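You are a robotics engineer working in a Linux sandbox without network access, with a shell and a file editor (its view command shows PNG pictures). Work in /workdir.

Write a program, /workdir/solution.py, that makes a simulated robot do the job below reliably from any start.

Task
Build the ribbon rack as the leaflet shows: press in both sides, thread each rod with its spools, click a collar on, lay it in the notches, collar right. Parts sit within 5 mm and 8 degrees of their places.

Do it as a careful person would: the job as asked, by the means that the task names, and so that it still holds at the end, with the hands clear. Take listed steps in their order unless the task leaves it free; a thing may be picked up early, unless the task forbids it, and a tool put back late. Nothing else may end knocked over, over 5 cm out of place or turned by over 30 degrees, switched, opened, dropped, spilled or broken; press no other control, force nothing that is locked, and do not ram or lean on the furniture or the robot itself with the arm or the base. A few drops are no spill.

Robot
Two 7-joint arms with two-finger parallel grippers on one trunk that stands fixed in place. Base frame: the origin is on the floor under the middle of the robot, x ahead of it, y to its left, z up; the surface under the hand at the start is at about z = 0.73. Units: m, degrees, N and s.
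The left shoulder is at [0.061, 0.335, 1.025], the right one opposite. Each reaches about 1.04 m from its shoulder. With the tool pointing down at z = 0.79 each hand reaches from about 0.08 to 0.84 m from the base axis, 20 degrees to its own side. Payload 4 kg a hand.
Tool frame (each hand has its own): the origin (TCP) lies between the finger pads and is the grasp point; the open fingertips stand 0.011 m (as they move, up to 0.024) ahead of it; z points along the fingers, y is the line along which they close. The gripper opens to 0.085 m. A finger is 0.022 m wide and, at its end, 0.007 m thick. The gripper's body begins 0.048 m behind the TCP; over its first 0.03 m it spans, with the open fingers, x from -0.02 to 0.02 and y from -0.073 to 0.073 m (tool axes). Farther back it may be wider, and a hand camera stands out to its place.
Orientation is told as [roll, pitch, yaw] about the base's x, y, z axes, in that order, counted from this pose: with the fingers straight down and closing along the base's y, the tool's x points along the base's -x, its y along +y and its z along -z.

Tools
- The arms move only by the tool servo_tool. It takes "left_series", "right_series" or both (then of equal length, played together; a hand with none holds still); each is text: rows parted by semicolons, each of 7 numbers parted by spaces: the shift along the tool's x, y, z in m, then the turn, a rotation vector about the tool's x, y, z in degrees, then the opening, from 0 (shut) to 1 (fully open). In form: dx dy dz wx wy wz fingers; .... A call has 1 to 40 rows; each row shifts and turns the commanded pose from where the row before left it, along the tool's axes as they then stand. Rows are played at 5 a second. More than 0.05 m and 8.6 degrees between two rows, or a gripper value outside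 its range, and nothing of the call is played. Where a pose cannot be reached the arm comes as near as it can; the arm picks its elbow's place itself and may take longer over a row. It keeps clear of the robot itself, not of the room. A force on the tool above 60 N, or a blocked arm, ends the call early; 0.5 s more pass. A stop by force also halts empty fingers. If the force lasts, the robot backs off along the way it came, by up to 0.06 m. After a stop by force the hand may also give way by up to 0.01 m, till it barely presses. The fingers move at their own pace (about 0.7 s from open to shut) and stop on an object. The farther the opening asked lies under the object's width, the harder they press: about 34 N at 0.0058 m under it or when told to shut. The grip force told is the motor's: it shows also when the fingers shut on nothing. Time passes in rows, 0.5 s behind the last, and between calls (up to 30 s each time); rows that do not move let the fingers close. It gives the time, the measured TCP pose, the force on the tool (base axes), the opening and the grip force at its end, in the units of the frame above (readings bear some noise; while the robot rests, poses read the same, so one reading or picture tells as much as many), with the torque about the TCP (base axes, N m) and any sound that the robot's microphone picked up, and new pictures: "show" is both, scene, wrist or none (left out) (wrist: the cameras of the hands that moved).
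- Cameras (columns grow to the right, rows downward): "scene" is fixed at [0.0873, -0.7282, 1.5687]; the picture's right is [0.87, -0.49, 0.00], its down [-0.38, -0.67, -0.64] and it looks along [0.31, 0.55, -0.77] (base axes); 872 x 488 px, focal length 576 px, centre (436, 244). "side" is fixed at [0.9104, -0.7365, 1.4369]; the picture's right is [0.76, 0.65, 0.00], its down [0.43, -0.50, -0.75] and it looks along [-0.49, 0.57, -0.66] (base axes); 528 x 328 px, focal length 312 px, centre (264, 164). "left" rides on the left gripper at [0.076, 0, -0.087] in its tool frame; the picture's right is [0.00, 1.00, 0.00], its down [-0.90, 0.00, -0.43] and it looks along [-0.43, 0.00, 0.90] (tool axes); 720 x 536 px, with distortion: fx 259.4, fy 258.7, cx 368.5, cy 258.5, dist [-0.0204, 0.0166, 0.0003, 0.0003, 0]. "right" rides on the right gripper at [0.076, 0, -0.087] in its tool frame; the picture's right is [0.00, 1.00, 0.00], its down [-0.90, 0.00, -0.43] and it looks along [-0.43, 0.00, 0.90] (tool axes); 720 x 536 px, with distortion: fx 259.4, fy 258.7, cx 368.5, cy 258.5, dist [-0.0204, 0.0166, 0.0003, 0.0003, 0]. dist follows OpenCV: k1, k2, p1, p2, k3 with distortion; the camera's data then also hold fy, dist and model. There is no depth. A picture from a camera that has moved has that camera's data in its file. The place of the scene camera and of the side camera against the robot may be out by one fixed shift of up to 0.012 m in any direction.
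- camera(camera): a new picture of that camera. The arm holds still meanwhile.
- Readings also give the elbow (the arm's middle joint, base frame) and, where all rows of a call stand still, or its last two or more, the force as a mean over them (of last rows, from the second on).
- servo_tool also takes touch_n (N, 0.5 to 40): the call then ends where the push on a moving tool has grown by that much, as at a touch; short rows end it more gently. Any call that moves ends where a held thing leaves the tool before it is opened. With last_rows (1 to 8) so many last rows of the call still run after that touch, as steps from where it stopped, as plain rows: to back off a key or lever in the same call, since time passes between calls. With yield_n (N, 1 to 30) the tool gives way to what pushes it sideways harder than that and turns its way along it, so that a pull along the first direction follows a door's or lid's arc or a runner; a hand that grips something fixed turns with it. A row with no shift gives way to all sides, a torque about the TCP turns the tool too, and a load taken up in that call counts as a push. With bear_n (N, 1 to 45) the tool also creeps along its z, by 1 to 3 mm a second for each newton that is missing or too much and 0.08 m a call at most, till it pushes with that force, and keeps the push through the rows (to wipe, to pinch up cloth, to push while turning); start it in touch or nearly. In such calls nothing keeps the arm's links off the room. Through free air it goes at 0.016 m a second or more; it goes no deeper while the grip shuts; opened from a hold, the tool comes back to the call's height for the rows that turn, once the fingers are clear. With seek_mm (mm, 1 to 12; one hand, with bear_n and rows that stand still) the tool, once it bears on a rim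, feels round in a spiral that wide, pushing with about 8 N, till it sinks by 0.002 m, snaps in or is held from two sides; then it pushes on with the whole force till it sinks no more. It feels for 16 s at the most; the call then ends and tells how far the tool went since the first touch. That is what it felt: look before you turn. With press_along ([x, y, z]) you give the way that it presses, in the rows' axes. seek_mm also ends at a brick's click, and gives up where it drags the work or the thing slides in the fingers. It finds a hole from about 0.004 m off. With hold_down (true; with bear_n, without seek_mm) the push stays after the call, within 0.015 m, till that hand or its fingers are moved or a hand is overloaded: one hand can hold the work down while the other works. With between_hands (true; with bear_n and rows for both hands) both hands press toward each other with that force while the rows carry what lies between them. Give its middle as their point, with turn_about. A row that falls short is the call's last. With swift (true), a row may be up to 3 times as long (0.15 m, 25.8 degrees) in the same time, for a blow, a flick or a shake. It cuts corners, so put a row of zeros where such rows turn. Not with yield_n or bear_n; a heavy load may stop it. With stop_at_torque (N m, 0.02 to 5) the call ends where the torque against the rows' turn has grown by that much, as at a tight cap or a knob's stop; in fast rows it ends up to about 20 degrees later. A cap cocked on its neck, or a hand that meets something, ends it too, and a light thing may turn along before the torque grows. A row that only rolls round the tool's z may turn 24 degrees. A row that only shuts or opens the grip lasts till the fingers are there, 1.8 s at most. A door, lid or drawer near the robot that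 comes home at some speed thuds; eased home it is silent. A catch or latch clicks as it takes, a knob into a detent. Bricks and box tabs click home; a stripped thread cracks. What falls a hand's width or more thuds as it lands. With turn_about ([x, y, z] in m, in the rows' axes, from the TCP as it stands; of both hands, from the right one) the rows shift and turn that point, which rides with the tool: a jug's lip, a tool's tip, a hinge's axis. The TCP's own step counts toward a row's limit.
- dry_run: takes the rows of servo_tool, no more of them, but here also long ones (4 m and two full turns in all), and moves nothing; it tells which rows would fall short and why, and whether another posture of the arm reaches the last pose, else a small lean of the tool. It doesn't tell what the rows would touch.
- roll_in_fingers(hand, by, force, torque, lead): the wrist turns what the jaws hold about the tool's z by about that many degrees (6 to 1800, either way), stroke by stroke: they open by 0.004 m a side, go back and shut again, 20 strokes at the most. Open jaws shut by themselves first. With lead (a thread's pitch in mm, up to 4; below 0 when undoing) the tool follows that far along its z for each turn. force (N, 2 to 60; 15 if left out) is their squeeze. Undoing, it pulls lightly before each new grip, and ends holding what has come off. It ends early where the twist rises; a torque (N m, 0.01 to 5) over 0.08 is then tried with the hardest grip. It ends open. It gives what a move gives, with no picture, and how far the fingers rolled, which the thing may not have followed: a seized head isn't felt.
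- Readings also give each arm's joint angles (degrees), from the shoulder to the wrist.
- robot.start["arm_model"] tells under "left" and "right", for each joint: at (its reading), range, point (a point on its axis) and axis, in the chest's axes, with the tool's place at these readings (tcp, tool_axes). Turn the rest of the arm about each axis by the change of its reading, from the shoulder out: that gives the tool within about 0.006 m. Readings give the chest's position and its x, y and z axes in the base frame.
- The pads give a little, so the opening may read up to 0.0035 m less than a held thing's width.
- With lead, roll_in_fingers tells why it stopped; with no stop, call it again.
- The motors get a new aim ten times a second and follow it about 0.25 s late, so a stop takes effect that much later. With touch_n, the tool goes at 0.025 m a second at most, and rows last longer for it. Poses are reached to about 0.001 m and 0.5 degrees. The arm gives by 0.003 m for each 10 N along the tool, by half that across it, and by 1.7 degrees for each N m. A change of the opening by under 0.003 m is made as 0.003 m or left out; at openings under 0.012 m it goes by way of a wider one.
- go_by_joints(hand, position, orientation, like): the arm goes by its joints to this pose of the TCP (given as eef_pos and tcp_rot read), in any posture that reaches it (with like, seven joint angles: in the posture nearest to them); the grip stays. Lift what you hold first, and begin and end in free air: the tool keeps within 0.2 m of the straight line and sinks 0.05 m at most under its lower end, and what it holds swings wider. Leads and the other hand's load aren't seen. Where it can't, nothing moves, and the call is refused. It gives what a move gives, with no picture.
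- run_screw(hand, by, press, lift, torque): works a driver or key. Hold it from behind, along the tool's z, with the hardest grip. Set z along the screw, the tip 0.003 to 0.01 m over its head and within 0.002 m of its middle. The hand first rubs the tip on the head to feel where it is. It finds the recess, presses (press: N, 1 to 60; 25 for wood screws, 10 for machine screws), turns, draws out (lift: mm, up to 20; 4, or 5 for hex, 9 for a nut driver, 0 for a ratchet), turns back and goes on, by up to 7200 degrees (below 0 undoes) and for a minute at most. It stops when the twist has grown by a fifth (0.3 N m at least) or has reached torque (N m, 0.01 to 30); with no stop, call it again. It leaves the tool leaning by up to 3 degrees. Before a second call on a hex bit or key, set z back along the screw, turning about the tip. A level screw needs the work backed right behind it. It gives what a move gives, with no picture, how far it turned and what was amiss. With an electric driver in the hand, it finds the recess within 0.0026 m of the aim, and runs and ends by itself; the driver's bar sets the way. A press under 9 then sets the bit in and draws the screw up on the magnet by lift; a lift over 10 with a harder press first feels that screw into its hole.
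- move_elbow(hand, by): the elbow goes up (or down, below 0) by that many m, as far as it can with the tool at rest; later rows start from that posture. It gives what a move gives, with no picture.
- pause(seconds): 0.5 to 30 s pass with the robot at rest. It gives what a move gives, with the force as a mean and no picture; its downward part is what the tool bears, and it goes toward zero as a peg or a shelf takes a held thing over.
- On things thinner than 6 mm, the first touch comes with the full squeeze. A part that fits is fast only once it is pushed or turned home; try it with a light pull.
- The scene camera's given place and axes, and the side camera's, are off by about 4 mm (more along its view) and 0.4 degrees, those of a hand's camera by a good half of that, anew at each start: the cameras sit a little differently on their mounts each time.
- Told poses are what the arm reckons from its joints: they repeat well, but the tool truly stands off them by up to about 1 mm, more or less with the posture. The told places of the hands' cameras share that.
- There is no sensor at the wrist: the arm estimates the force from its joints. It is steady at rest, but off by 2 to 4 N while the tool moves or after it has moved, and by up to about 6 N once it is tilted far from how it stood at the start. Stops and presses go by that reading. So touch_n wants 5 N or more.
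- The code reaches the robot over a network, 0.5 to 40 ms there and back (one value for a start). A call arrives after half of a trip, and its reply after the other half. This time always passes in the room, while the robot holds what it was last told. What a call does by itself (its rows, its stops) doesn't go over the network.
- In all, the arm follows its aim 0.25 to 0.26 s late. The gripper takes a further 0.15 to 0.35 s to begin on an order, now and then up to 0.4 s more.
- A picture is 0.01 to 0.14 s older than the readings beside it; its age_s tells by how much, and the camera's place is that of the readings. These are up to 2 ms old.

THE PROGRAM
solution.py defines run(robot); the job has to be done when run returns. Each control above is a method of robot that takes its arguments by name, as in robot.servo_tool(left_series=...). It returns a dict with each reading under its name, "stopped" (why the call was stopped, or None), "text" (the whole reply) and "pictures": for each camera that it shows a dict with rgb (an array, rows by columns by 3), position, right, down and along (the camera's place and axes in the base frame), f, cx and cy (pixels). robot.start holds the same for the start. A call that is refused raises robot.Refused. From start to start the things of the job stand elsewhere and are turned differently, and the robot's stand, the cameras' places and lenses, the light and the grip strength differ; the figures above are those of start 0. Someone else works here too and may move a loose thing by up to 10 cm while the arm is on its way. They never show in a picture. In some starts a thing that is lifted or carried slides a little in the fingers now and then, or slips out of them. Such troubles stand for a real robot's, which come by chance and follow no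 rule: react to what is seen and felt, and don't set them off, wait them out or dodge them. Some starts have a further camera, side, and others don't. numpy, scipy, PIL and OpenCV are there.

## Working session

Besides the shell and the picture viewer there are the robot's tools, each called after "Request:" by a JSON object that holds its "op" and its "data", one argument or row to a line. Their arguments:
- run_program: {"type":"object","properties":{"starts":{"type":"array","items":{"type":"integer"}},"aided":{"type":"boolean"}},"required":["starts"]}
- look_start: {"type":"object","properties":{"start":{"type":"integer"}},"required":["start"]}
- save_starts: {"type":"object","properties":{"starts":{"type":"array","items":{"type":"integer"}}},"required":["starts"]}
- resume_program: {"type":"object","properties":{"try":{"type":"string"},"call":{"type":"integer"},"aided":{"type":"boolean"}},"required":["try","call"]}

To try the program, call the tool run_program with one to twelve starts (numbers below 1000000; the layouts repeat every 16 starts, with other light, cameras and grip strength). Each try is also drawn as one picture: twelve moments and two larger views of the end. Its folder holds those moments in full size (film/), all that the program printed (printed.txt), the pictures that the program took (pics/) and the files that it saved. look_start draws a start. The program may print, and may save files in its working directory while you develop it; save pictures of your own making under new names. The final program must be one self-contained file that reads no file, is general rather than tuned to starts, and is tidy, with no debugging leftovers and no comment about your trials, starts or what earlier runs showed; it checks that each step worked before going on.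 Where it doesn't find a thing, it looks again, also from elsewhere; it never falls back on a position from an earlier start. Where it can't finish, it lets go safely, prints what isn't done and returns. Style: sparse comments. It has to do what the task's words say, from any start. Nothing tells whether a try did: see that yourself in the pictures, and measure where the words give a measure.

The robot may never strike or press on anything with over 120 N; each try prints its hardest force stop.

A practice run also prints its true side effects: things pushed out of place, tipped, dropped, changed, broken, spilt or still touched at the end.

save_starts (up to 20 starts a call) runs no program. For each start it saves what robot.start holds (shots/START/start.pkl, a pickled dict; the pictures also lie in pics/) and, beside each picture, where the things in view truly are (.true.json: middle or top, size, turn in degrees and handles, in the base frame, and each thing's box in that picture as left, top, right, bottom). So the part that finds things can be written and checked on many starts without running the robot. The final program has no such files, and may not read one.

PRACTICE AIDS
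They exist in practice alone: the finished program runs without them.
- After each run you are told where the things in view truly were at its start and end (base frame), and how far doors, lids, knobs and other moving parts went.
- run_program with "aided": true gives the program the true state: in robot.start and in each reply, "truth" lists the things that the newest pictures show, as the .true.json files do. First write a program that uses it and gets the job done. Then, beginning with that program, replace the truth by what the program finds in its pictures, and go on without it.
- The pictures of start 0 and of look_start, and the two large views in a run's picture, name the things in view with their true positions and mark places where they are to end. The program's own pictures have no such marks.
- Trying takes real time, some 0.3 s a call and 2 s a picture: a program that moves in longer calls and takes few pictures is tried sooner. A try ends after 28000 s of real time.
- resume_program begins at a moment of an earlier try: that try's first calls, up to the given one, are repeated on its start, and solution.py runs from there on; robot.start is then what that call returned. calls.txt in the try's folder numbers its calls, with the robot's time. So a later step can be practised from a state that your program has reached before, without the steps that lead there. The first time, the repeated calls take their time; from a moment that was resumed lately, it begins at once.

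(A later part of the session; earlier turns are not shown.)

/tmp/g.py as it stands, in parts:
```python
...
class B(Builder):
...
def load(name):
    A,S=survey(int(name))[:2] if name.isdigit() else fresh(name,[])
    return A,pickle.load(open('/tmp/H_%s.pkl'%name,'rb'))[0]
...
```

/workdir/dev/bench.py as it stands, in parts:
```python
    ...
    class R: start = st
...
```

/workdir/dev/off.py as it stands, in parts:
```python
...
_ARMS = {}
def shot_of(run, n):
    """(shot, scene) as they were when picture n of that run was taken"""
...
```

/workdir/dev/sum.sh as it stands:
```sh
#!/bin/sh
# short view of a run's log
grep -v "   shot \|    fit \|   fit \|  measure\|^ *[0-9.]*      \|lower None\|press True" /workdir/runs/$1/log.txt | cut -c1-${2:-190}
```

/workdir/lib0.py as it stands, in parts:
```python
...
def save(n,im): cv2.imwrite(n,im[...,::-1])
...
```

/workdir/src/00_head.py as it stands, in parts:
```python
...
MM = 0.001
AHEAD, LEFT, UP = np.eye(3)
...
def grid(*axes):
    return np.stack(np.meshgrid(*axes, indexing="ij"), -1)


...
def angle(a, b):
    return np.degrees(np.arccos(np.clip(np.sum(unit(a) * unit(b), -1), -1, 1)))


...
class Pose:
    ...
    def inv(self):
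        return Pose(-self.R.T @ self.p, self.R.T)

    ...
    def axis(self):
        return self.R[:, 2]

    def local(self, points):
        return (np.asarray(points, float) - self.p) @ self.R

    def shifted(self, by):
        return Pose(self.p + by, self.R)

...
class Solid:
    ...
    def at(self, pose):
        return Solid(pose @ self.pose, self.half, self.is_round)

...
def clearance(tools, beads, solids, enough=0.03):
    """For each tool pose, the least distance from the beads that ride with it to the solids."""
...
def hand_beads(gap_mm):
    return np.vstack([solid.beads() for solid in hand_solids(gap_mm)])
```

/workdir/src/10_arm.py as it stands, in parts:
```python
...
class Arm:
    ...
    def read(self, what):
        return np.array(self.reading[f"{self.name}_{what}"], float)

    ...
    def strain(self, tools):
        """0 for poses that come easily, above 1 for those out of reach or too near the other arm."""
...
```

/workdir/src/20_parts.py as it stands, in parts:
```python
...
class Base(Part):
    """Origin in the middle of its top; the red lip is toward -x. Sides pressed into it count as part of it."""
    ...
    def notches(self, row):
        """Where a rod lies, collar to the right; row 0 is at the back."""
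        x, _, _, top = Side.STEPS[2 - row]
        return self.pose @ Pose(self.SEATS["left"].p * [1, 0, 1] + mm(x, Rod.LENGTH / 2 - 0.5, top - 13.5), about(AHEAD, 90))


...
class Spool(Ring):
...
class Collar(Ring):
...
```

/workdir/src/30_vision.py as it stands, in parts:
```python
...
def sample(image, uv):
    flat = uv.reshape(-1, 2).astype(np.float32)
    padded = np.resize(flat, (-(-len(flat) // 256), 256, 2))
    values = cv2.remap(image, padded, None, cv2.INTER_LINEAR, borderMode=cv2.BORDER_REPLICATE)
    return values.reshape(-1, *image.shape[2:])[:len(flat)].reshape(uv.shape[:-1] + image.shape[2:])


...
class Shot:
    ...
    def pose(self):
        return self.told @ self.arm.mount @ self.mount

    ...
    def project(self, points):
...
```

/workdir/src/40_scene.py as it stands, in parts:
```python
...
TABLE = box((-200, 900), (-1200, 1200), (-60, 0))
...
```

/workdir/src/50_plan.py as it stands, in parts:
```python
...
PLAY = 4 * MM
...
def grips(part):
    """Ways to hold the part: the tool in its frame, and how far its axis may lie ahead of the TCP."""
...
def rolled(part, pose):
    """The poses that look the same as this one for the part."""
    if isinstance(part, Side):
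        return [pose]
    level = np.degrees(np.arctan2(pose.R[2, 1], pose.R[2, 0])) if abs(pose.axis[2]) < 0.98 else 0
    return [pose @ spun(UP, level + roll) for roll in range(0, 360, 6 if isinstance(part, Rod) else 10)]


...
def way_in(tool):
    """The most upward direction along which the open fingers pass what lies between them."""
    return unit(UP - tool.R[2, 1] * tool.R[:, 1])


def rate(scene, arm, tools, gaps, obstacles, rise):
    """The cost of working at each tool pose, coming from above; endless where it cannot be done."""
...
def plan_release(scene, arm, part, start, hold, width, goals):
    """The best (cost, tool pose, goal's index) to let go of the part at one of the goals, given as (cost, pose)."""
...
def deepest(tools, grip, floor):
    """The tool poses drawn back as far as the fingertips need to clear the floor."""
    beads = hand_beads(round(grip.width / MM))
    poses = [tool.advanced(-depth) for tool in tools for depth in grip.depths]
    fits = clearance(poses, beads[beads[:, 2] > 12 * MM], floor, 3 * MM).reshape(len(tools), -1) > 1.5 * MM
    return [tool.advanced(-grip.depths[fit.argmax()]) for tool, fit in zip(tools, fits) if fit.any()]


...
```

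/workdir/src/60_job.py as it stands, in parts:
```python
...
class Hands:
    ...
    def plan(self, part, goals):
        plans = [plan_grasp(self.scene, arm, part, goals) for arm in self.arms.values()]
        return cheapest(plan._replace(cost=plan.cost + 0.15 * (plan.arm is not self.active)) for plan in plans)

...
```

```bash
cd /workdir && export OMP_NUM_THREADS=1 OPENBLAS_NUM_THREADS=1 && cat > /tmp/a.py <<'E'
exec(open('/workdir/dev/off.py').read())
s,W=shot_of('017_start62',89)
A=_ARMS[sorted(glob.glob('/workdir/runs/017_start62'))[-1]]
rod=[r for r in W.rods if r.row==2][0]
print(W.kit.p, W.kit.local(rod.pose.p)*1e3, rod.fastened)
goal=W.base.notches(2)
for h,a in A.items():
    a.held=None
    obstacles=W.obstacles(rod); floor=[TABLE.at(W.kit)]+obstacles
    for g in grips(rod):
        tools=[p@g.tool for p in rolled(rod,rod.pose)]
        tools=deepest(tools,g,floor)
        c=rate(W,a,tools,[g.width+4*PLAY,g.width],obstacles,0.06)
        c2=rate(W,a,tools,[g.width+2*PLAY,g.width],obstacles,0.06)
        t=tools[c2.argmin()]
        r=plan_release(W,a,rod,t,t.inv@rod.pose,g.width,[(0,goal)])
        tl=[p@(t.inv@rod.pose).inv for p in rolled(rod,goal)]
        print(h,'%.2f'%g.cost,'%.2f %.2f'%(c.min(),c2.min()),'strain %.2f'%a.strain(tools).min(), 'release %.2f'%r[0], 'strain %.2f'%min([a.strain([x])[0] for x in tl if x.axis[2]<-.1]))
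E
python3 /tmp/a.py; grep -h "TAKE rod" runs/01[57]_start*/log.txt | awk '{print}' | tail -40 | cut -c1-150
```

```text
[ 0.47 -0.15  0.74] [ 93.11 134.86   4.36] False
left 0.43 0.29 0.29 strain 0.00 release inf strain 1.25
left 0.73 0.29 0.29 strain 0.00 release inf strain 1.25
left 0.28 0.22 0.22 strain 0.00 release 2.52 strain 0.74
left 0.58 0.24 0.24 strain 0.10 release 1.07 strain 0.49
left 0.43 inf inf strain 0.00 release 2.61 strain 0.43
left 0.73 0.37 0.37 strain 0.21 release 0.68 strain 0.00
left 0.55 inf inf strain 0.00 release 1.34 strain 0.24
left 0.85 inf inf strain 0.34 release 0.55 strain 0.00
left 0.73 inf inf strain 0.36 release 1.40 strain 0.00
left 1.03 inf inf strain 0.64 release 1.31 strain 0.00
left 0.33 0.00 0.00 strain 0.00 release inf strain 1.67
left 0.63 0.00 0.00 strain 0.00 release inf strain 1.67
left 0.18 0.00 0.00 strain 0.00 release 2.44 strain 0.83
left 0.48 0.02 0.02 strain 0.08 release 1.08 strain 0.53
left 0.33 inf inf strain 0.00 release 2.57 strain 0.50
left 0.63 0.18 0.17 strain 0.20 release 0.70 strain 0.00
left 0.45 inf inf strain 0.00 release 1.33 strain 0.26
left 0.75 0.59 0.51 strain 0.33 release 0.53 strain 0.00
left 0.63 inf inf strain 0.36 release 0.70 strain 0.00
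left 0.93 inf inf strain 0.64 release 0.54 strain 0.00
left 0.21 0.00 0.00 strain 0.00 release inf strain 1.67
left 0.51 0.00 0.00 strain 0.00 release inf strain 1.67
left 0.06 0.00 0.00 strain 0.00 release inf strain 0.93
left 0.36 0.00 0.00 strain 0.07 release 1.08 strain 0.62
left 0.21 0.00 0.00 strain 0.00 release 2.44 strain 0.51
left 0.51 0.15 0.15 strain 0.19 release 0.73 strain 0.04
left 0.33 inf inf strain 0.00 release 1.32 strain 0.28
left 0.63 0.36 0.31 strain 0.33 release 0.52 strain 0.00
left 0.51 inf inf strain 0.36 release 0.74 strain 0.00
left 0.81 inf inf strain 0.64 release 0.54 strain 0.00
left 0.21 0.00 0.00 strain 0.00 release inf strain 1.67
left 0.51 0.00 0.00 strain 0.00 release inf strain 1.67
left 0.06 0.00 0.00 strain 0.00 release inf strain 0.93
left 0.36 0.00 0.00 strain 0.05 release 1.08 strain 0.76
left 0.21 0.00 0.00 strain 0.00 release 1.58 strain 0.62
left 0.51 0.07 0.07 strain 0.19 release 0.75 strain 0.06
left 0.33 inf inf strain 0.00 release 1.31 strain 0.36
left 0.63 0.21 0.21 strain 0.32 release 0.52 strain 0.00
left 0.51 inf inf strain 0.36 release 0.79 strain 0.00
left 0.81 inf inf strain 0.64 release 0.53 strain 0.00
left 0.33 0.00 0.00 strain 0.00 release inf strain 1.67
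left 0.63 0.00 0.00 strain 0.00 release inf strain 1.67
left 0.18 0.00 0.00 strain 0.00 release inf strain 1.00
left 0.48 0.00 0.00 strain 0.04 release inf strain 0.96
left 0.33 0.00 0.00 strain 0.00 release 1.54 strain 0.62
left 0.63 0.04 0.04 strain 0.19 release 0.77 strain 0.21
left 0.45 0.00 0.00 strain 0.00 release 1.26 strain 0.38
left 0.75 0.19 0.19 strain 0.31 release 0.52 strain 0.00
left 0.63 inf inf strain 0.35 release 0.84 strain 0.03
left 0.93 inf inf strain 0.64 release 0.53 strain 0.00
left 0.47 0.00 0.00 strain 0.00 release inf strain 1.67
left 0.77 0.00 0.00 strain 0.00 release inf strain 1.67
left 0.32 0.00 0.00 strain 0.00 release inf strain 1.21
left 0.62 0.00 0.00 strain 0.02 release inf strain 1.14
left 0.47 0.00 0.00 strain 0.00 release inf strain 0.74
left 0.77 0.05 0.05 strain 0.17 release inf strain 0.36
left 0.59 0.00 0.00 strain 0.00 release 1.25 strain 0.43
left 0.89 0.10 0.10 strain 0.32 release 0.73 strain 0.00
left 0.77 inf inf strain 0.35 release 0.93 strain 0.07
left 1.07 inf inf strain 0.63 release 0.53 strain 0.00
left 0.61 0.00 0.00 strain 0.00 release inf strain 1.67
left 0.91 0.00 0.00 strain 0.00 release inf strain 1.67
left 0.46 0.00 0.00 strain 0.00 release inf strain 1.31
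left 0.76 0.00 0.00 strain 0.01 release inf strain 1.31
left 0.61 0.00 0.00 strain 0.00 release inf strain 0.74
left 0.91 0.04 0.04 strain 0.15 release inf strain 0.41
left 0.73 0.00 0.00 strain 0.00 release inf strain 0.50
left 1.03 0.11 0.11 strain 0.33 release inf strain 0.00
left 0.91 inf inf strain 0.34 release inf strain 0.11
left 1.21 inf inf strain 0.62 release inf strain 0.00
left 0.77 0.00 0.00 strain 0.00 release inf strain 1.67
left 1.07 0.00 0.00 strain 0.00 release inf strain 1.67
left 0.62 0.00 0.00 strain 0.00 release inf strain 1.67
left 0.92 0.00 0.00 strain 0.00 release inf strain 1.67
left 0.77 0.00 0.00 strain 0.00 release inf strain 0.83
left 1.07 0.03 0.03 strain 0.16 release inf strain 0.64
left 0.89 0.00 0.00 strain 0.00 release inf strain 0.56
left 1.19 0.11 0.11 strain 0.34 release inf strain 0.06
left 1.07 inf inf strain 0.34 release inf strain 0.16
left 1.37 inf inf strain 0.61 release inf strain 0.00
left 0.48 1.64 1.64 strain 0.00 release inf strain 0.73
left 0.78 1.75 1.75 strain 0.33 release inf strain 0.36
left 0.63 inf inf strain 0.00 release inf strain 0.38
left 0.93 2.16 2.20 strain 0.55 release inf strain 0.00
left 0.78 inf inf strain 0.00 release inf strain 0.11
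left 1.08 inf inf strain 0.64 release inf strain 0.00
left 0.93 inf inf strain 0.36 release inf strain 0.00
left 1.23 inf inf strain 0.80 release inf strain 0.00
left 1.08 inf inf strain 0.97 release inf strain 0.00
left 1.38 inf inf strain 0.97 release inf strain 0.00
  40.9   TAKE rod [ -9.9 101.4  20.6] 3.39 left az283 tilt33 cam+0.3 in part [-13.8  -3.   47.1] open 19
 347.9   TAKE rod [-104.5  135.2   77.1] 0.33 right az290 tilt60 cam-0.9 in part [ 3.6 -9.8 76. ] open 66
 545.9   TAKE rod [ -4.2 135.2  76.5] 1.43 left az120 tilt69 cam-0.9 in part [-5.6  9.8 74.1] open 66
 749.6   TAKE rod [ 95.2 134.5  77. ] 1.90 left az80 tilt59 cam+0.9 in part [ 1.8 10.2 76. ] open 66
  42.3   TAKE rod [  9.8 179.2  13.2] 1.16 left az166 tilt13 cam+0.2 in part [ 14.7 -13.3 134.8] open 25
 116.3   TAKE rod [ 94.9 112.1  87.4] 0.26 left az92 tilt35 cam-0.6 in part [-0.3  6.5 68.6] open 27
 153.9   TAKE rod [-112.6  238.6   13.1] 2.82 right az169 tilt9 cam+0.0 in part [-5.8 -5.4  3.2] open 25
 189.0   TAKE rod [ -65.2 -341.4   11.4] 1.19 right az1 tilt25 cam-0.4 in part [-16.    0.   81.8] open 27
 566.4   TAKE rod [-105.2  135.6   76.2] 0.33 right az290 tilt60 cam-0.9 in part [ 3.6 -9.8 76. ] open 66
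 772.0   TAKE rod [ -5.4 135.2  76.2] 1.37 left az109 tilt69 cam-0.9 in part [-3.9 10.6 74.1] open 66
 984.2   TAKE rod [ 94.2 135.7  76.4] 1.90 left az90 tilt59 cam+0.9 in part [ 0.  10.4 76. ] open 66
  67.5   TAKE rod [-12.1 109.2  12.4] 2.07 left az286 tilt9 cam-0.0 in part [11.9  0.2  2.7] open 25
 107.7   TAKE rod [116.4 350.9  11.7] 0.68 left az222 tilt42 cam+0.7 in part [-16.9   3.   88. ] open 27
 435.3   TAKE rod [-106.1  135.    76.5] 0.18 right az290 tilt60 cam-0.9 in part [ 3.6 -9.8 76. ] open 66
 634.9   TAKE rod [ -4.7 137.2  76.6] 1.84 left az90 tilt69 cam-0.9 in part [ 0.  11.3 74.1] open 66
 893.6   TAKE rod [ 94.1 134.3  76.9] 2.01 left az69 tilt60 cam+0.9 in part [ 3.6  9.8 76. ] open 66
  61.0   TAKE rod [ 60.9 139.9  71.9] 0.11 left az69 tilt54 cam-0.8 in part [ 2.7  6.  68.6] open 27
  41.5   TAKE rod [ 91.5 105.2  12.4] 2.93 right az225 tilt24 cam+0.1 in part [-16.4   3.4  19. ] open 50
 102.2   TAKE rod [ -80.  -322.6   11.2] 1.28 right az358 tilt26 cam-0.4 in part [-16.   -0.   81.8] open 27
 376.0   TAKE rod [-107.1  134.3   75.5] 0.22 right az168 tilt59 cam-0.9 in part [-10.2   2.2  76. ] open 66
 570.8   TAKE rod [ -6.9 134.5  76.3] 1.84 left az71 tilt70 cam+0.9 in part [ 3.5 10.7 74.1] open 66
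 785.8   TAKE rod [ 96.9 135.3  75.9] 1.98 left az90 tilt59 cam+0.9 in part [-0.  10.4 76. ] open 66
  58.3   TAKE rod [-64.9 118.1  71.4] 0.11 left az190 tilt54 cam-0.8 in part [-6.4 -1.4 80.6] open 27
 351.9   TAKE rod [-104.5  134.9   75.9] 0.18 right az293 tilt60 cam-0.9 in part [ 4.2 -9.5 76. ] open 66
 623.6   TAKE rod [ -5.1 134.7  75.8] 1.79 left az72 tilt70 cam-0.9 in part [ 3.5 10.7 74.1] open 66
  75.2   TAKE rod [  0.3 109.2  27.1] 2.45 left az291 tilt6 cam-0.1 in part [ 7.7 -2.  43.1] open 19
 218.3   TAKE rod [-29.1  69.1  26.6] 1.87 right az308 tilt9 cam+0.2 in part [ -9.7  10.2 107.1] open 27
 552.0   TAKE rod [-105.6  133.9   76.4] 0.18 right az288 tilt59 cam-0.9 in part [ 3.2 -9.9 76. ] open 66
 752.4   TAKE rod [ -6.7 135.5  76.4] 3.12 left az60 tilt59 cam+0.9 in part [ 5.2  9.  76. ] open 66
  43.9   TAKE rod [-12.7 181.9  10.4] 1.38 left az17 tilt26 cam-0.4 in part [-16.   -0.1  47.8] open 27
 103.2   TAKE rod [91.6 87.8 18.5] 1.97 right az275 tilt18 cam+0.1 in part [-11.6  -2.4 117.7] open 27
 463.8   TAKE rod [-108.5  134.5   74.2] 0.18 right az293 tilt60 cam-0.9 in part [ 4.2 -9.5 76. ] open 66
 652.3   TAKE rod [ -3.9 136.1  74.2] 1.43 left az71 tilt69 cam-0.9 in part [ 3.5 10.7 74.1] open 66
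 923.8   TAKE rod [ 95.2 135.2  75.8] 1.88 left az101 tilt69 cam-0.9 in part [-2.3 11.  74.1] open 66
  43.5   TAKE rod [-22.8 180.6  12.3] 1.92 left az45 tilt35 cam-0.4 in part [-15.9  -1.2  47.8] open 19
  94.4   TAKE rod [101.4  46.9  23.5] 2.83 right az230 tilt26 cam+0.3 in part [-7.4  8.5 26.1] open 50
 143.8   TAKE rod [ 116.1 -280.3   11.4] 0.94 right az149 tilt40 cam+0.7 in part [-12.3  -0.   60.6] open 27
 434.0   TAKE rod [-106.4  133.3   76.9] 0.40 right az269 tilt59 cam-0.9 in part [  0.  -10.4  76. ] open 66
 632.2   TAKE rod [ -5.5 133.8  76.1] 1.75 left az78 tilt69 cam+0.9 in part [ 2.3 11.  74.1] open 66
 829.8   TAKE rod [ 93.8 133.6  77.2] 1.70 left az108 tilt60 cam+0.9 in part [-3.2  9.9 76. ] open 66Traceback (most recent call last):
  File "/tmp/a.py", line 13, in <module>
    c=rate(W,a,tools,[g.width+4*PLAY,g.width],obstacles,0.06)
  File "/workdir/src/50_plan.py", line 62, in rate
    strain = np.maximum(arm.strain(tools), arm.strain([tool.shifted(rise * UP) for tool in tools]) - 0.15)
                        ~~~~~~~~~~^^^^^^^
  File "/workdir/src/10_arm.py", line 84, in strain
    _, lift, _, elbow, twist, bend, roll = self.postures(tools).T
                                           ~~~~~~~~~~~~~^^^^^^^
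  File "/workdir/src/10_arm.py", line 73, in postures
    R, wrist = np.array([tool.R for tool in tools]), self.wrists(tools)
                                                     ~~~~~~~~~~~^^^^^^^
  File "/workdir/src/10_arm.py", line 69, in wrists
    return np.array([tool.p - self.lengths[2] * tool.axis for tool in tools]) - self.shoulder
           ~~~~~~~~~~~~~~~~~~~~~~~~~~~~~~~~~~~~~~~~~~~~~~~~~~~~~~~~~~~~~~~~~~~^~~~~~~~~~~~~~~
ValueError: operands could not be broadcast together with shapes (0,) (3,) 
```

```bash
cd /workdir && export OMP_NUM_THREADS=1 OPENBLAS_NUM_THREADS=1 && ls runs/017_start62/s*.pkl | tail -1 && sed -i "s/shot_of('017_start62',89)/shot_of('017_start62',110)/" /tmp/a.py && python3 /tmp/a.py
```

```text
runs/017_start62/start.pkl
[ 0.47 -0.15  0.74] [ 94.39 133.76   4.01] True
left 0.00 0.00 0.00 strain 0.00 release inf strain 0.85
left 0.50 0.03 0.03 strain 0.11 release inf strain 0.55
left 0.33 0.00 0.00 strain 0.00 release inf strain 0.59
left 0.83 0.14 0.11 strain 0.19 release inf strain 0.05
left 0.67 inf inf strain 0.00 release inf strain 0.38
left 1.17 0.37 0.37 strain 0.34 release inf strain 0.00
right 0.00 0.00 0.00 strain 0.00 release inf strain 0.00
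right 0.50 0.02 0.02 strain 0.15 release inf strain 0.00
right 0.33 0.01 0.01 strain 0.00 release inf strain 0.00
right 0.83 0.06 0.06 strain 0.25 release inf strain 0.00
right 0.67 inf inf strain 0.00 release inf strain 0.00
right 1.17 0.15 0.15 strain 0.39 release inf strain 0.00
```

```bash
cd /workdir && export OMP_NUM_THREADS=1 OPENBLAS_NUM_THREADS=1 && cat > /tmp/a.py <<'E'
exec(open('/workdir/dev/off.py').read())
s,W=shot_of('017_start62',110)
A=_ARMS[sorted(glob.glob('/workdir/runs/017_start62'))[-1]]
rod=[r for r in W.rods if r.row==2][0]
for r in W.rods: print(r.row, W.base.notches(r.row).local(r.pose.p)*1e3, W.base.notches(r.row).local(r.tip)*1e3)
goal=W.base.notches(2)
a=A['right']; a.held=None
obstacles=W.obstacles(rod); floor=[TABLE.at(W.kit)]+obstacles
for g in grips(rod):
    tools=[p@g.tool for p in rolled(rod,rod.pose)]
    tools=deepest(tools,g,floor)
    c2=rate(W,a,tools,[g.width+2*PLAY,g.width],obstacles,0.06)
    t=tools[c2.argmin()]
    tl=[p@(t.inv@rod.pose).inv for p in rolled(rod,goal)]
    tl=[x for x in tl if x.axis[2]<-.5]
    print([ '%d'%np.degrees(np.arctan2(x.axis[0],-x.axis[2])) for x in tl])
    for by in (0*UP,.015*UP,.05*UP):
        print(clearance([x.shifted(by) for x in tl],hand_beads(58),obstacles,.014)*1e3)
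    print(clearance([x.shifted(.03*way_in(x)) for x in tl],hand_beads(58),obstacles,.014)*1e3)
    break
E
python3 /tmp/a.py; sh dev/sum.sh 017_start62 230 | head -70
```

```text
2 [152.04 -55.33 -62.44] [151.2   89.67 -62.77]
1 [-0.76 -1.13 -0.25] [  0.79  -0.45 144.74]
0 [ 0.86 -1.19  0.65] [  0.91  -0.14 145.64]
['-53', '-47', '-41', '-35', '-29', '-23', '-17', '-11', '-5', '0', '6', '12', '18', '24', '30', '36', '42', '48', '54']
[-23.17 -17.16 -16.98 -16.99 -17.12 -17.1  -17.09 -17.02 -14.93 -10.47  -7.73  -4.23  -4.26  -4.23  -2.79  -0.2    3.2    5.94   3.55]
[-16.95 -16.93 -17.08 -17.06 -17.09 -17.11 -14.43 -10.41  -7.2   -5.87  -6.22  -5.78  -3.91  -0.96   2.71   5.32   8.4   11.84  14.  ]
[-15.97 -14.16  -9.52  -5.28   1.67   2.88   3.12   4.51   6.91  10.07  13.49  14.    14.    14.    14.    14.    14.    14.    14.  ]
[-25.5  -17.29 -17.34 -17.35 -16.61 -15.71 -13.21  -9.99  -7.46  -3.72   0.87   5.82  10.94  14.    14.    14.    14.    14.    14.  ]
   0.0 SURVEY
  75.2   search missing | rods (array([-73.7, 124.7,  14.1]), array([15.5, 13.2, 39.8])) (array([ -6.5, 135.4,   3.6]), array([ -6.3, 135.4, 148.6])) (array([ 71. , 102.8,  13.6]), array([-70.8, 115.4,  41.2]))
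  75.2 STAND_ROD 2
  75.2 PLAN_STANDING rod <<run_path>.Pose object at 0x7f59030419d0>
  75.2 PLAN_STANDING rod <<run_path>.Pose object at 0x7f5902ff64b0>
  75.2   TAKE rod [  0.3 109.2  27.1] 2.45 left az291 tilt6 cam-0.1 in part [ 7.7 -2.  43.1] open 19
 218.3 STAND_ROD 1
 218.3 PLAN_STANDING rod <<run_path>.Pose object at 0x7f59030419d0>
 218.3   TAKE rod [-29.1  69.1  26.6] 1.87 right az308 tilt9 cam+0.2 in part [ -9.7  10.2 107.1] open 27
 256.2 PRESS_SIDE left
 256.2   TAKE side [   4.1 -125.1   48.5] 1.14 right az53 tilt0 cam-0.0 in part [22.  0. 76.] open 18
 286.9 PRESS_SIDE right
 286.9   TAKE side [   4.2 -175.2   48.5] 0.02 right az28 tilt0 cam-0.0 in part [22.  0. 76.] open 26
 298.4   take failed: ['[ 27.2  60.9 147. ] F[-0.6 -0.3  0.8] g18.4', '[  26.2 -174.6  134. ] F[-0.6 -1.   2.4] g50.5', '[  26.4 -175.5  106.8] F[-0.5 -3.3  4.5] g26.5', '[  25.7 -175.1   75.6] F[-2.  -1.8  3.7] g26.5', '[  25.7 -
 298.4 TROUBLE press_side the side slipped out of the fingers
 298.4 LOOK_AGAIN
 350.5   review 0/0 0/0 54/10 34/10 0/0 0/0 0/0 0/0 80/1372 70/675 76/696 76/580 92/417 90/434 89/417 88/608 76/410 84/425 91/565 70/303 86/594 88/325 90/466 57/412 75/264 81/323 85/298 lost
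 350.5   search side (array([   8.4, -175.5,   48.6]), array([-0., -0.,  1.]))
 350.5 PRESS_SIDE right
 350.5   TAKE side [   8.4 -175.5   48.6] 0.87 right az234 tilt0 cam+0.0 in part [22.  0. 76.] open 26
 390.4 THREAD rod
 390.4   TAKE green spool [-10.9 270.6  10.4] 0.48 right az320 tilt37 cam+0.6 in part [ 2.8 -2.4 11.7] open 66
 422.9 THREAD rod
 422.9   TAKE pink spool [-106.3  355.8   10.5] 0.52 right az300 tilt38 cam+0.6 in part [ 1.8 -3.2 11.7] open 66
 451.4 THREAD rod
 451.4   TAKE gold spool [  83.3 -421.    10.4] 0.47 right az230 tilt38 cam+0.6 in part [-2.4 -2.8 11.7] open 66
 480.6 THREAD rod
 480.6   TAKE blue spool [-106.2  270.5   10.6] 0.47 right az329 tilt37 cam+0.6 in part [ 3.2 -1.8 11.7] open 66
 506.4 THREAD rod
 506.4   TAKE collar [ -0.8 200.1   5.6] 0.48 right az123 tilt15 cam+0.3 in part [-1.9  3.4 20.5] open 46
 534.5 CLICK_COLLAR rod
 552.0 LAY rod
 552.0   TAKE rod [-105.6  133.9   76.4] 0.18 right az288 tilt59 cam-0.9 in part [ 3.2 -9.9 76. ] open 66
 583.5 THREAD rod
 583.5   TAKE blue spool [ 106.3 -243.5   10.7] 0.42 right az239 tilt30 cam+0.5 in part [-1.5 -2.6 12.2] open 66
 612.1 THREAD rod
 612.1   TAKE white spool [194.1 276.7  10.3] 0.33 right az160 tilt38 cam+0.6 in part [-4.   1.5 12.5] open 66
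 642.6 THREAD rod
 642.6   TAKE pink spool [-119.9 -236.4   11.2] 0.98 left az90 tilt38 cam+0.6 in part [ 0.   3.1 10.9] open 66
 679.7 THREAD rod
 679.7   TAKE red spool [ 90.6 431.3  10.3] 0.47 left az259 tilt38 cam+0.6 in part [-0.6 -3.6 11.7] open 66
 710.1 THREAD rod
 710.1   TAKE collar [ 89.6 200.1   5.4] 0.49 left az42 tilt15 cam+0.3 in part [ 3.   2.5 20.5] open 46
 737.6 CLICK_COLLAR rod
 752.4 LAY rod
 752.4   TAKE rod [ -6.7 135.5  76.4] 3.12 left az60 tilt59 cam+0.9 in part [ 5.2  9.  76. ] open 66
 783.3 THREAD rod
 783.3   TAKE red spool [ -10.9 -250.5   10.7] 0.69 left az90 tilt38 cam+0.6 in part [-0.   3.7 11.7] open 66
 814.8 THREAD rod
 814.8   TAKE gold spool [-13.9 380.   10.4] 0.62 right az269 tilt38 cam+0.6 in part [-0.  -3.7 11.7] open 66
 851.1 THREAD rod
 851.1   TAKE green spool [ -30.1 -411.7   11. ] 0.65 right az240 tilt37 cam+0.6 in part [-1.8 -3.2 11.7] open 66
 880.7 THREAD rod
 880.7   TAKE white spool [-177.2 -324.4   11. ] 1.97 right az200 tilt69 cam+0.9 in part [-3.5 -1.3  8.4] open 66
 901.2   dry: right hand would fall short: row 5, 6, 7, 8, 9, 10, 11, 12, 13, 14, 15, 16, 17, 18 (row 5: joint 6, 7 at its end (1 is at the shoulder); short by 0.005 m and 2.0 degrees; another posture of the arm reaches the last p
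 901.2   dry: right hand would fall short: row 9, 10, 11, 12, 13, 14, 15, 16, 17 (row 9: joint 6, 7 at its end (1 is at the shoulder); short by 0.018 m and 16.0 degrees; another posture of the arm reaches the last pose) of 17
 901.2   dry: right hand would fall short: row 4, 5, 6, 7, 8, 9 (row 4: the arm would meet the robot's body; short by 0.02 m and 8.0 degrees; another posture of the arm reaches the last pose) of 18
 903.9   SWING right [-44.  37.  81. 141.  48. 118. 176.] [ 64.  57.   0.  51. -63. 105. 115.]
 903.9   swing: it found no way there; nothing moved
 903.9 TROUBLE thread the right arm was stopped
 903.9 THREAD rod
 928.5 LOOK_AGAIN
 979.7   review 0/0 47/44 50/44 54/44 40/44 59/44 53/44 33/44 75/1547 78/1452 78/1444 67/1217 78/1430 69/1322 65/1279 92/489 lost
 979.7   search
 979.7 THREAD rod
 979.7   TAKE collar [-90.8 200.3   5.6] 0.55 left az73 tilt15 cam+0.3 in part [ 1.3  3.6 20.5] open 46
1005.9 CLICK_COLLAR rod
1026.6 LAY rod
1026.6 TROUBLE lay there is no room to take the next part
1026.6 LOOK_AGAIN
```

```bash
cd /workdir && cat /tmp/s.py /tmp/g.py; ls /tmp/H_* ; ls runs | tr '\n' ' '
```

```text
exec(open('/workdir/dev/bench.py').read())
import json
for name in sys.argv[1:]:
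    if name.isdigit(): A, S, T, b = survey(int(name)); n=int(name)
    else: A, S = fresh(name); n=int(name.split('start')[1])%16
    arms=list(A.values()); t0=time.time()
    W = Scene(); calibrate_on_pads(A['right'], S[:1]); W.anchor(S[:1])
    for a in arms: calibrate_on_pads(a, [s for s in S if s.arm is a])
    W.calibrate(S, arms, 15*MM); W.lay_out()
    if name.isdigit(): W.rings += [Spool(c) for c in list(HUES) * 2]
    else: W.read_leaflet(S[1])
    W.search(S); W.calibrate(S,arms)
    T=[t for f in glob.glob('/workdir/shots/%d/pics/*.true.json'%n) for t in (lambda T:T if isinstance(T,list) else T['things'])(json.load(open(f)))]
    C=np.array([t['centre'] for t in T])
    err=lambda p:(p.centre-C[norm(C-p.centre).argmin()])*1e3
    sup=lambda p:100*adjust([Guess(p,1e-3,1e-3)],S,W.parts,reaches=(1.5,))[0][0]
    E=np.array([err(p) for p in W.rings if isinstance(p,Spool) and p.pose])
    print(name,'%.0fs'%(time.time()-t0),'MISSING' if W.missing else '',*W.missing,'| spools',E.mean(0).round(1),'max %.1f'%norm(E).max(),'min sup %d'%min(sup(p) for p in W.rings if p.pose),'| rods',*['%.1f/%d'%(norm(err(p)),sup(p)) for p in W.rods if p.pose],'| sides',*['%d'%sup(p) for p in W.sides if p.pose],*['%s tilt %d sup %d'%(p,angle(p.pose.axis,UP),sup(p)) for p in W.rings if p.pose and angle(p.pose.axis,UP)>3],flush=True)
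    pickle.dump((W,[a.mount for a in arms]),open('/tmp/H_%s.pkl'%name,'wb'))
exec(open('/workdir/dev/bench.py').read())
def att(t):
    back=-t.axis; return "%d/%d%s"%(np.degrees(np.arctan2(back[1],back[0]))%360,angle(back,UP),'+' if t.R[2,0]>0 else '-')
def desc(p):
    if not p.arm: return 'NONE'
    return '%s %.1f %s h%d d%d t%d o%d'%(p.arm.name[0],p.cost,att(p.tool),p.part.pose.local(p.tool.p)[2]*1e3,1e3*norm(p.part.pose.local(p.tool.p)[:2]),angle(-p.tool.axis,p.part.pose.axis),p.opening*1e3)
class Done(Exception): pass
class B(Builder):
    def __init__(s,A,W): s.arms,s.scene,s.active=A,W,A['left']; s.setbacks=0
    def take(s,p):
        print('   take',(W.kit.local(p.part.centre)*1e3).round() if p.arm else '',desc(p),end=' ')
        if not p.arm: raise Done
        s.p=p; return p.arm
    def put(s,arm,goals,*a):
        s.p.part.pose=s.p.goal; print('->',(W.kit.local(s.p.part.centre)*1e3).round(),'%.0fs'%(time.time()-t0),flush=True)
def load(name):
    A,S=survey(int(name))[:2] if name.isdigit() else fresh(name,[])
    return A,pickle.load(open('/tmp/H_%s.pkl'%name,'rb'))[0]
if __name__=='__main__':
  for name in sys.argv[1:]:
    A,W=load(name)
    print('==',name,'%.3f %.3f'%tuple(W.kit.p[:2])); b=B(A,W)
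    try:
        for k in range(6):
            loose=[r for r in W.rods if not W.block_of(r)]; t0=time.time()
            if loose: b.stand_rod(loose)
    except Done: print()
/tmp/H_012_start0.pkl
/tmp/H_012_start1.pkl
/tmp/H_012_start20.pkl
/tmp/H_012_start4.pkl
/tmp/H_012_start5.pkl
/tmp/H_012_start7.pkl
/tmp/H_015_start34.pkl
/tmp/H_015_start35.pkl
/tmp/H_015_start38.pkl
/tmp/H_015_start40.pkl
/tmp/H_015_start41.pkl
/tmp/H_015_start42.pkl
/tmp/H_016_start43.pkl
/tmp/H_016_start44.pkl
/tmp/H_016_start45.pkl
/tmp/H_016_start46.pkl
/tmp/H_016_start47.pkl
/tmp/H_016_start54.pkl
/tmp/H_14.pkl
/tmp/H_6.pkl
002_start4 003_start4 004_start4 005_start4 006_start4 008_start0 008_start1 008_start2 008_start3 008_start5 008_start6 008_start7 008_start8 009_start10 009_start12 009_start14 009_start15 009_start20 009_start27 009_start29 009_start9 010_start20 010_start4 011_start4 012_start0 012_start1 012_start20 012_start4 012_start5 012_start7 013_start4 014_start4 015_start34 015_start35 015_start38 015_start40 015_start41 015_start42 016_start43 016_start44 016_start45 016_start46 016_start47 016_start54 017_start59 017_start60 017_start61 017_start62 017_start63 017_start70 
```

```bash
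cd /workdir && export OMP_NUM_THREADS=1 OPENBLAS_NUM_THREADS=1 && cat > /tmp/o.py <<'E'
exec(open('/tmp/g.py').read().split("if __name__")[0])
names=sorted([f[7:-4] for f in glob.glob('/tmp/H_0*.pkl')],key=lambda n:int(n.split('start')[1])%16)
seen=set()
def att2(t): 
    b=-t.axis; return "roll%+d"%np.degrees(np.arctan2(b[0],b[2]))
for name in names:
    n=int(name.split('start')[1])%16
    if n in seen: continue
    seen.add(n)
    A,W=load(name); b=B(A,W)
    W.base.filled=list(Base.SEATS); W.sides=[]; W.rings=[]
    out=[]
    for order in ((0,1,2),(2,1,0)):
      for blocks in ((0,1,2),):
        for r,k in zip(W.rods,blocks): r.pose=W.blocks[k].seat; r.rings=[]; r.fastened=False
        for r,row in zip(W.rods,order):
            r.rings=[Spool('red')]*4+[Collar()]; r.fastened=True
            p=b.plan(r,[(0,W.base.notches(row))])
            if p.arm:
                c,t,_=plan_release(W,p.arm,r,p.tool,p.tool.inv@r.pose,p.width,[(0,p.goal)])
                room=clearance([t],hand_beads(58),W.obstacles(r),.02)[0]*1e3
                out.append('%s %.1f %s t%d%s %dmm'%(p.arm.name[0],p.cost,att2(t),angle(-p.tool.axis,UP),'+' if p.tool.R[2,0]>0 else '-',room))
            else: out.append('NONE')
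            r.pose=W.base.notches(row)
      out.append('||')
    print(n,'%.2f %.2f'%tuple(W.kit.p[:2]),*['%-26s'%o if o!='||' else o for o in out],flush=True)
E
python3 /tmp/o.py
```

```text
0 0.52 -0.15 r 0.3 roll+0 t60- 20mm     l 2.0 roll-53 t70- 9mm     l 3.5 roll-41 t80+ 4mm     || r 0.4 roll+0 t60- 16mm     r 1.1 roll+18 t59- 5mm     r 0.7 roll+30 t60- 11mm    ||
1 0.48 -0.05 r 0.3 roll+0 t59- 20mm     l 1.8 roll-54 t70- 9mm     l 2.7 roll-42 t69- 4mm     || r 0.4 roll+0 t59- 16mm     r 1.4 roll+17 t59- 5mm     r 0.6 roll+29 t60- 11mm    ||
2 0.52 0.05 l 0.3 roll+0 t60- 20mm     l 1.2 roll-54 t69- 9mm     l 1.4 roll-48 t59- 5mm     || r 0.3 roll+0 t60- 16mm     l 1.4 roll+17 t69- 6mm     r 0.8 roll+23 t59- 8mm     ||
3 0.48 -0.05 r 0.3 roll+0 t60- 20mm     l 1.8 roll-53 t70- 9mm     l 2.7 roll-41 t69- 4mm     || r 0.4 roll+0 t60- 16mm     r 1.4 roll+17 t59- 5mm     r 0.6 roll+29 t60- 11mm    ||
4 0.58 -0.05 r 0.3 roll+0 t59- 20mm     l 1.4 roll-60 t70- 9mm     l 1.9 roll-48 t59+ 5mm     || r 0.4 roll+0 t59- 16mm     r 1.1 roll+17 t59- 5mm     r 0.9 roll+23 t59- 8mm     ||
5 0.57 -0.15 r 0.3 roll+0 t59- 20mm     l 1.9 roll-59 t70- 9mm     l 2.2 roll-47 t59+ 5mm     || r 0.4 roll+0 t59- 16mm     r 1.0 roll+24 t70- 8mm     r 0.8 roll+24 t59- 8mm     ||
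6 0.67 -0.05 r 0.4 roll-5 t60- 20mm     l 1.7 roll-53 t70+ 9mm     l 1.7 roll-47 t60+ 5mm     || r 0.4 roll+0 t60- 16mm     r 1.7 roll+18 t59- 5mm     NONE                       ||
7 0.58 0.05 r 0.3 roll+0 t59- 20mm     l 1.3 roll-60 t69- 9mm     l 1.6 roll-48 t59- 5mm     || l 0.3 roll+5 t59- 14mm     r 1.4 roll+17 t60- 5mm     r 1.2 roll+17 t59- 5mm     ||
8 0.57 0.00 r 0.3 roll+0 t60- 20mm     l 1.3 roll-60 t70- 9mm     l 1.7 roll-48 t70- 6mm     || r 0.4 roll+0 t60- 16mm     r 1.3 roll+17 t59- 5mm     r 1.0 roll+17 t59- 5mm     ||
9 0.63 0.05 r 0.3 roll+0 t59- 20mm     l 1.3 roll-60 t70- 9mm     l 1.7 roll-48 t59+ 5mm     || l 0.3 roll+0 t59- 16mm     r 1.2 roll+17 t59- 5mm     NONE                       ||
10 0.52 -0.15 r 0.3 roll+0 t59- 20mm     l 2.0 roll-53 t70- 9mm     l 3.5 roll-42 t79+ 4mm     || r 0.4 roll+0 t59- 16mm     r 1.0 roll+29 t70- 12mm    r 0.8 roll+29 t60- 11mm    ||
11 0.57 -0.10 r 0.3 roll+0 t59- 20mm     l 1.6 roll-59 t70- 9mm     l 2.1 roll-47 t59+ 5mm     || r 0.3 roll+0 t59- 16mm     r 1.0 roll+24 t70- 8mm     r 0.9 roll+24 t60- 8mm     ||
12 0.62 -0.15 r 0.3 roll+0 t59- 20mm     l 1.7 roll-53 t70+ 9mm     l 2.0 roll-47 t59+ 5mm     || r 0.3 roll+0 t59- 16mm     r 1.0 roll+17 t60- 5mm     r 2.0 roll+11 t59- 2mm     ||
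13 0.57 -0.10 r 0.3 roll+0 t59- 20mm     l 1.6 roll-59 t70- 9mm     l 2.1 roll-47 t59+ 5mm     || r 0.3 roll+0 t59- 16mm     r 1.0 roll+23 t70- 8mm     r 0.8 roll+23 t59- 8mm     ||
14 0.48 -0.15 r 0.3 roll+0 t60- 20mm     l 3.5 roll-41 t59+ 2mm     NONE                       || r 0.4 roll+6 t60- 14mm     r 1.1 roll+18 t59- 5mm     r 0.7 roll+30 t60- 11mm    ||
15 0.58 -0.05 r 0.3 roll+0 t59- 20mm     l 1.4 roll-59 t70- 9mm     l 1.9 roll-47 t70- 6mm     || r 0.4 roll+0 t59- 16mm     r 1.1 roll+17 t60- 5mm     r 1.0 roll+23 t59- 8mm     ||
```

```bash
cd /workdir && export OMP_NUM_THREADS=1 OPENBLAS_NUM_THREADS=1 && sed -i 's/p=b.plan(r,\[(0,W.base.notches(row))\])/p=b.plan(r,[(60*l,W.base.notches(row).shifted(l*UP)) for l in mm(0,4,8)])/; s/out.append(.%s %.1f %s t%d%s %dmm.%(/out.append("L%d %s %.1f %s t%d%s %dmm"%(1e3*(p.goal.p-W.base.notches(row).p)[2]+.1,/; s/%-26s/%-29s/' /tmp/o.py && python3 /tmp/o.py
```

```text
0 0.52 -0.15 L0 r 0.3 roll+0 t60- 20mm     L0 l 2.0 roll-53 t70- 9mm     L0 l 3.5 roll-41 t80+ 4mm     || L0 r 0.4 roll+0 t60- 16mm     L4 r 1.0 roll+18 t59- 8mm     L0 r 0.7 roll+30 t60- 11mm    ||
1 0.48 -0.05 L0 r 0.3 roll+0 t59- 20mm     L0 l 1.8 roll-54 t70- 9mm     L0 l 2.7 roll-42 t69- 4mm     || L0 r 0.4 roll+0 t59- 16mm     L4 r 1.3 roll+17 t59- 8mm     L0 r 0.6 roll+29 t60- 11mm    ||
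2 0.52 0.05 L0 l 0.3 roll+0 t60- 20mm     L0 l 1.2 roll-54 t69- 9mm     L0 l 1.4 roll-48 t59- 5mm     || L0 r 0.3 roll+0 t60- 16mm     L8 l 1.3 roll+11 t69- 8mm     L0 r 0.8 roll+23 t59- 8mm     ||
3 0.48 -0.05 L0 r 0.3 roll+0 t60- 20mm     L0 l 1.8 roll-53 t70- 9mm     L0 l 2.7 roll-41 t69- 4mm     || L0 r 0.4 roll+0 t60- 16mm     L4 r 1.3 roll+17 t59- 8mm     L0 r 0.6 roll+29 t60- 11mm    ||
4 0.58 -0.05 L0 r 0.3 roll+0 t59- 20mm     L0 l 1.4 roll-60 t70- 9mm     L4 l 1.8 roll-54 t59- 7mm     || L0 r 0.4 roll+0 t59- 16mm     L4 r 1.0 roll+17 t59- 8mm     L4 r 0.9 roll+17 t59- 8mm     ||
5 0.57 -0.15 L0 r 0.3 roll+0 t59- 20mm     L0 l 1.9 roll-59 t70- 9mm     L0 l 2.2 roll-47 t59+ 5mm     || L0 r 0.4 roll+0 t59- 16mm     L4 r 0.9 roll+18 t59- 8mm     L0 r 0.8 roll+24 t59- 8mm     ||
6 0.67 -0.05 L0 r 0.4 roll-5 t60- 20mm     L0 l 1.7 roll-53 t70+ 9mm     L0 l 1.7 roll-47 t60+ 5mm     || L0 r 0.4 roll+0 t60- 16mm     L8 r 1.1 roll+12 t59- 8mm     L8 r 2.6 roll+0 t60- 1mm      ||
7 0.58 0.05 L0 r 0.3 roll+0 t59- 20mm     L0 l 1.3 roll-60 t69- 9mm     L4 l 1.4 roll-54 t59- 7mm     || L0 l 0.3 roll+5 t59- 14mm     L4 r 1.3 roll+17 t60- 8mm     L8 r 1.1 roll+11 t59- 8mm     ||
8 0.57 0.00 L0 r 0.3 roll+0 t60- 20mm     L0 l 1.3 roll-60 t70- 9mm     L4 l 1.6 roll-54 t59- 7mm     || L0 r 0.4 roll+0 t60- 16mm     L4 r 1.1 roll+17 t59- 8mm     L4 r 0.9 roll+17 t59- 8mm     ||
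9 0.63 0.05 L0 r 0.3 roll+0 t59- 20mm     L0 l 1.3 roll-60 t70- 9mm     L8 l 1.5 roll-60 t59- 9mm     || L0 l 0.3 roll+0 t59- 16mm     L4 r 1.1 roll+17 t59- 8mm     L8 r 1.8 roll+5 t60- 4mm      ||
10 0.52 -0.15 L0 r 0.3 roll+0 t59- 20mm     L0 l 2.0 roll-53 t70- 9mm     L0 l 3.5 roll-42 t79+ 4mm     || L0 r 0.4 roll+0 t59- 16mm     L4 r 1.0 roll+17 t59- 8mm     L0 r 0.8 roll+29 t60- 11mm    ||
11 0.57 -0.10 L0 r 0.3 roll+0 t59- 20mm     L0 l 1.6 roll-59 t70- 9mm     L4 l 2.1 roll-53 t60- 7mm     || L0 r 0.3 roll+0 t59- 16mm     L4 r 1.0 roll+18 t59- 8mm     L0 r 0.9 roll+24 t60- 8mm     ||
12 0.62 -0.15 L0 r 0.3 roll+0 t59- 20mm     L0 l 1.7 roll-53 t70+ 9mm     L4 l 2.0 roll-53 t59+ 7mm     || L0 r 0.3 roll+0 t59- 16mm     L4 r 0.9 roll+17 t60- 8mm     L8 r 1.2 roll+11 t59- 8mm     ||
13 0.57 -0.10 L0 r 0.3 roll+0 t59- 20mm     L0 l 1.6 roll-59 t70- 9mm     L4 l 2.0 roll-53 t59- 7mm     || L0 r 0.3 roll+0 t59- 16mm     L4 r 1.0 roll+17 t59- 8mm     L0 r 0.8 roll+23 t59- 8mm     ||
14 0.48 -0.15 L0 r 0.3 roll+0 t60- 20mm     L4 l 3.3 roll-41 t59+ 4mm     L8 l 5.3 roll-29 t79+ 1mm     || L0 r 0.4 roll+6 t60- 14mm     L4 r 1.0 roll+18 t59- 8mm     L0 r 0.7 roll+30 t60- 11mm    ||
15 0.58 -0.05 L0 r 0.3 roll+0 t59- 20mm     L0 l 1.4 roll-59 t70- 9mm     L4 l 1.8 roll-53 t59- 7mm     || L0 r 0.4 roll+0 t59- 16mm     L4 r 1.0 roll+17 t60- 8mm     L4 r 0.9 roll+17 t59- 8mm     ||
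```

```bash
cd /workdir && export OMP_NUM_THREADS=1 OPENBLAS_NUM_THREADS=1 && cat > /tmp/a.py <<'E'
exec(open('/workdir/dev/off.py').read())
s,W=shot_of('017_start62',110)
s,_=shot_of('017_start62',1)
pts=W.leaflet.pose@(grid(np.arange(312,0,-.4),np.arange(-216,216,.4),[0])[:,:,0][...,[1,0,2]]*MM)
im=sample(s.image,s.project(pts)); save('/workdir/v/x.png',np.clip(im,0,255).astype(np.uint8))
E
python3 /tmp/a.py
```

```text
(no output)
```

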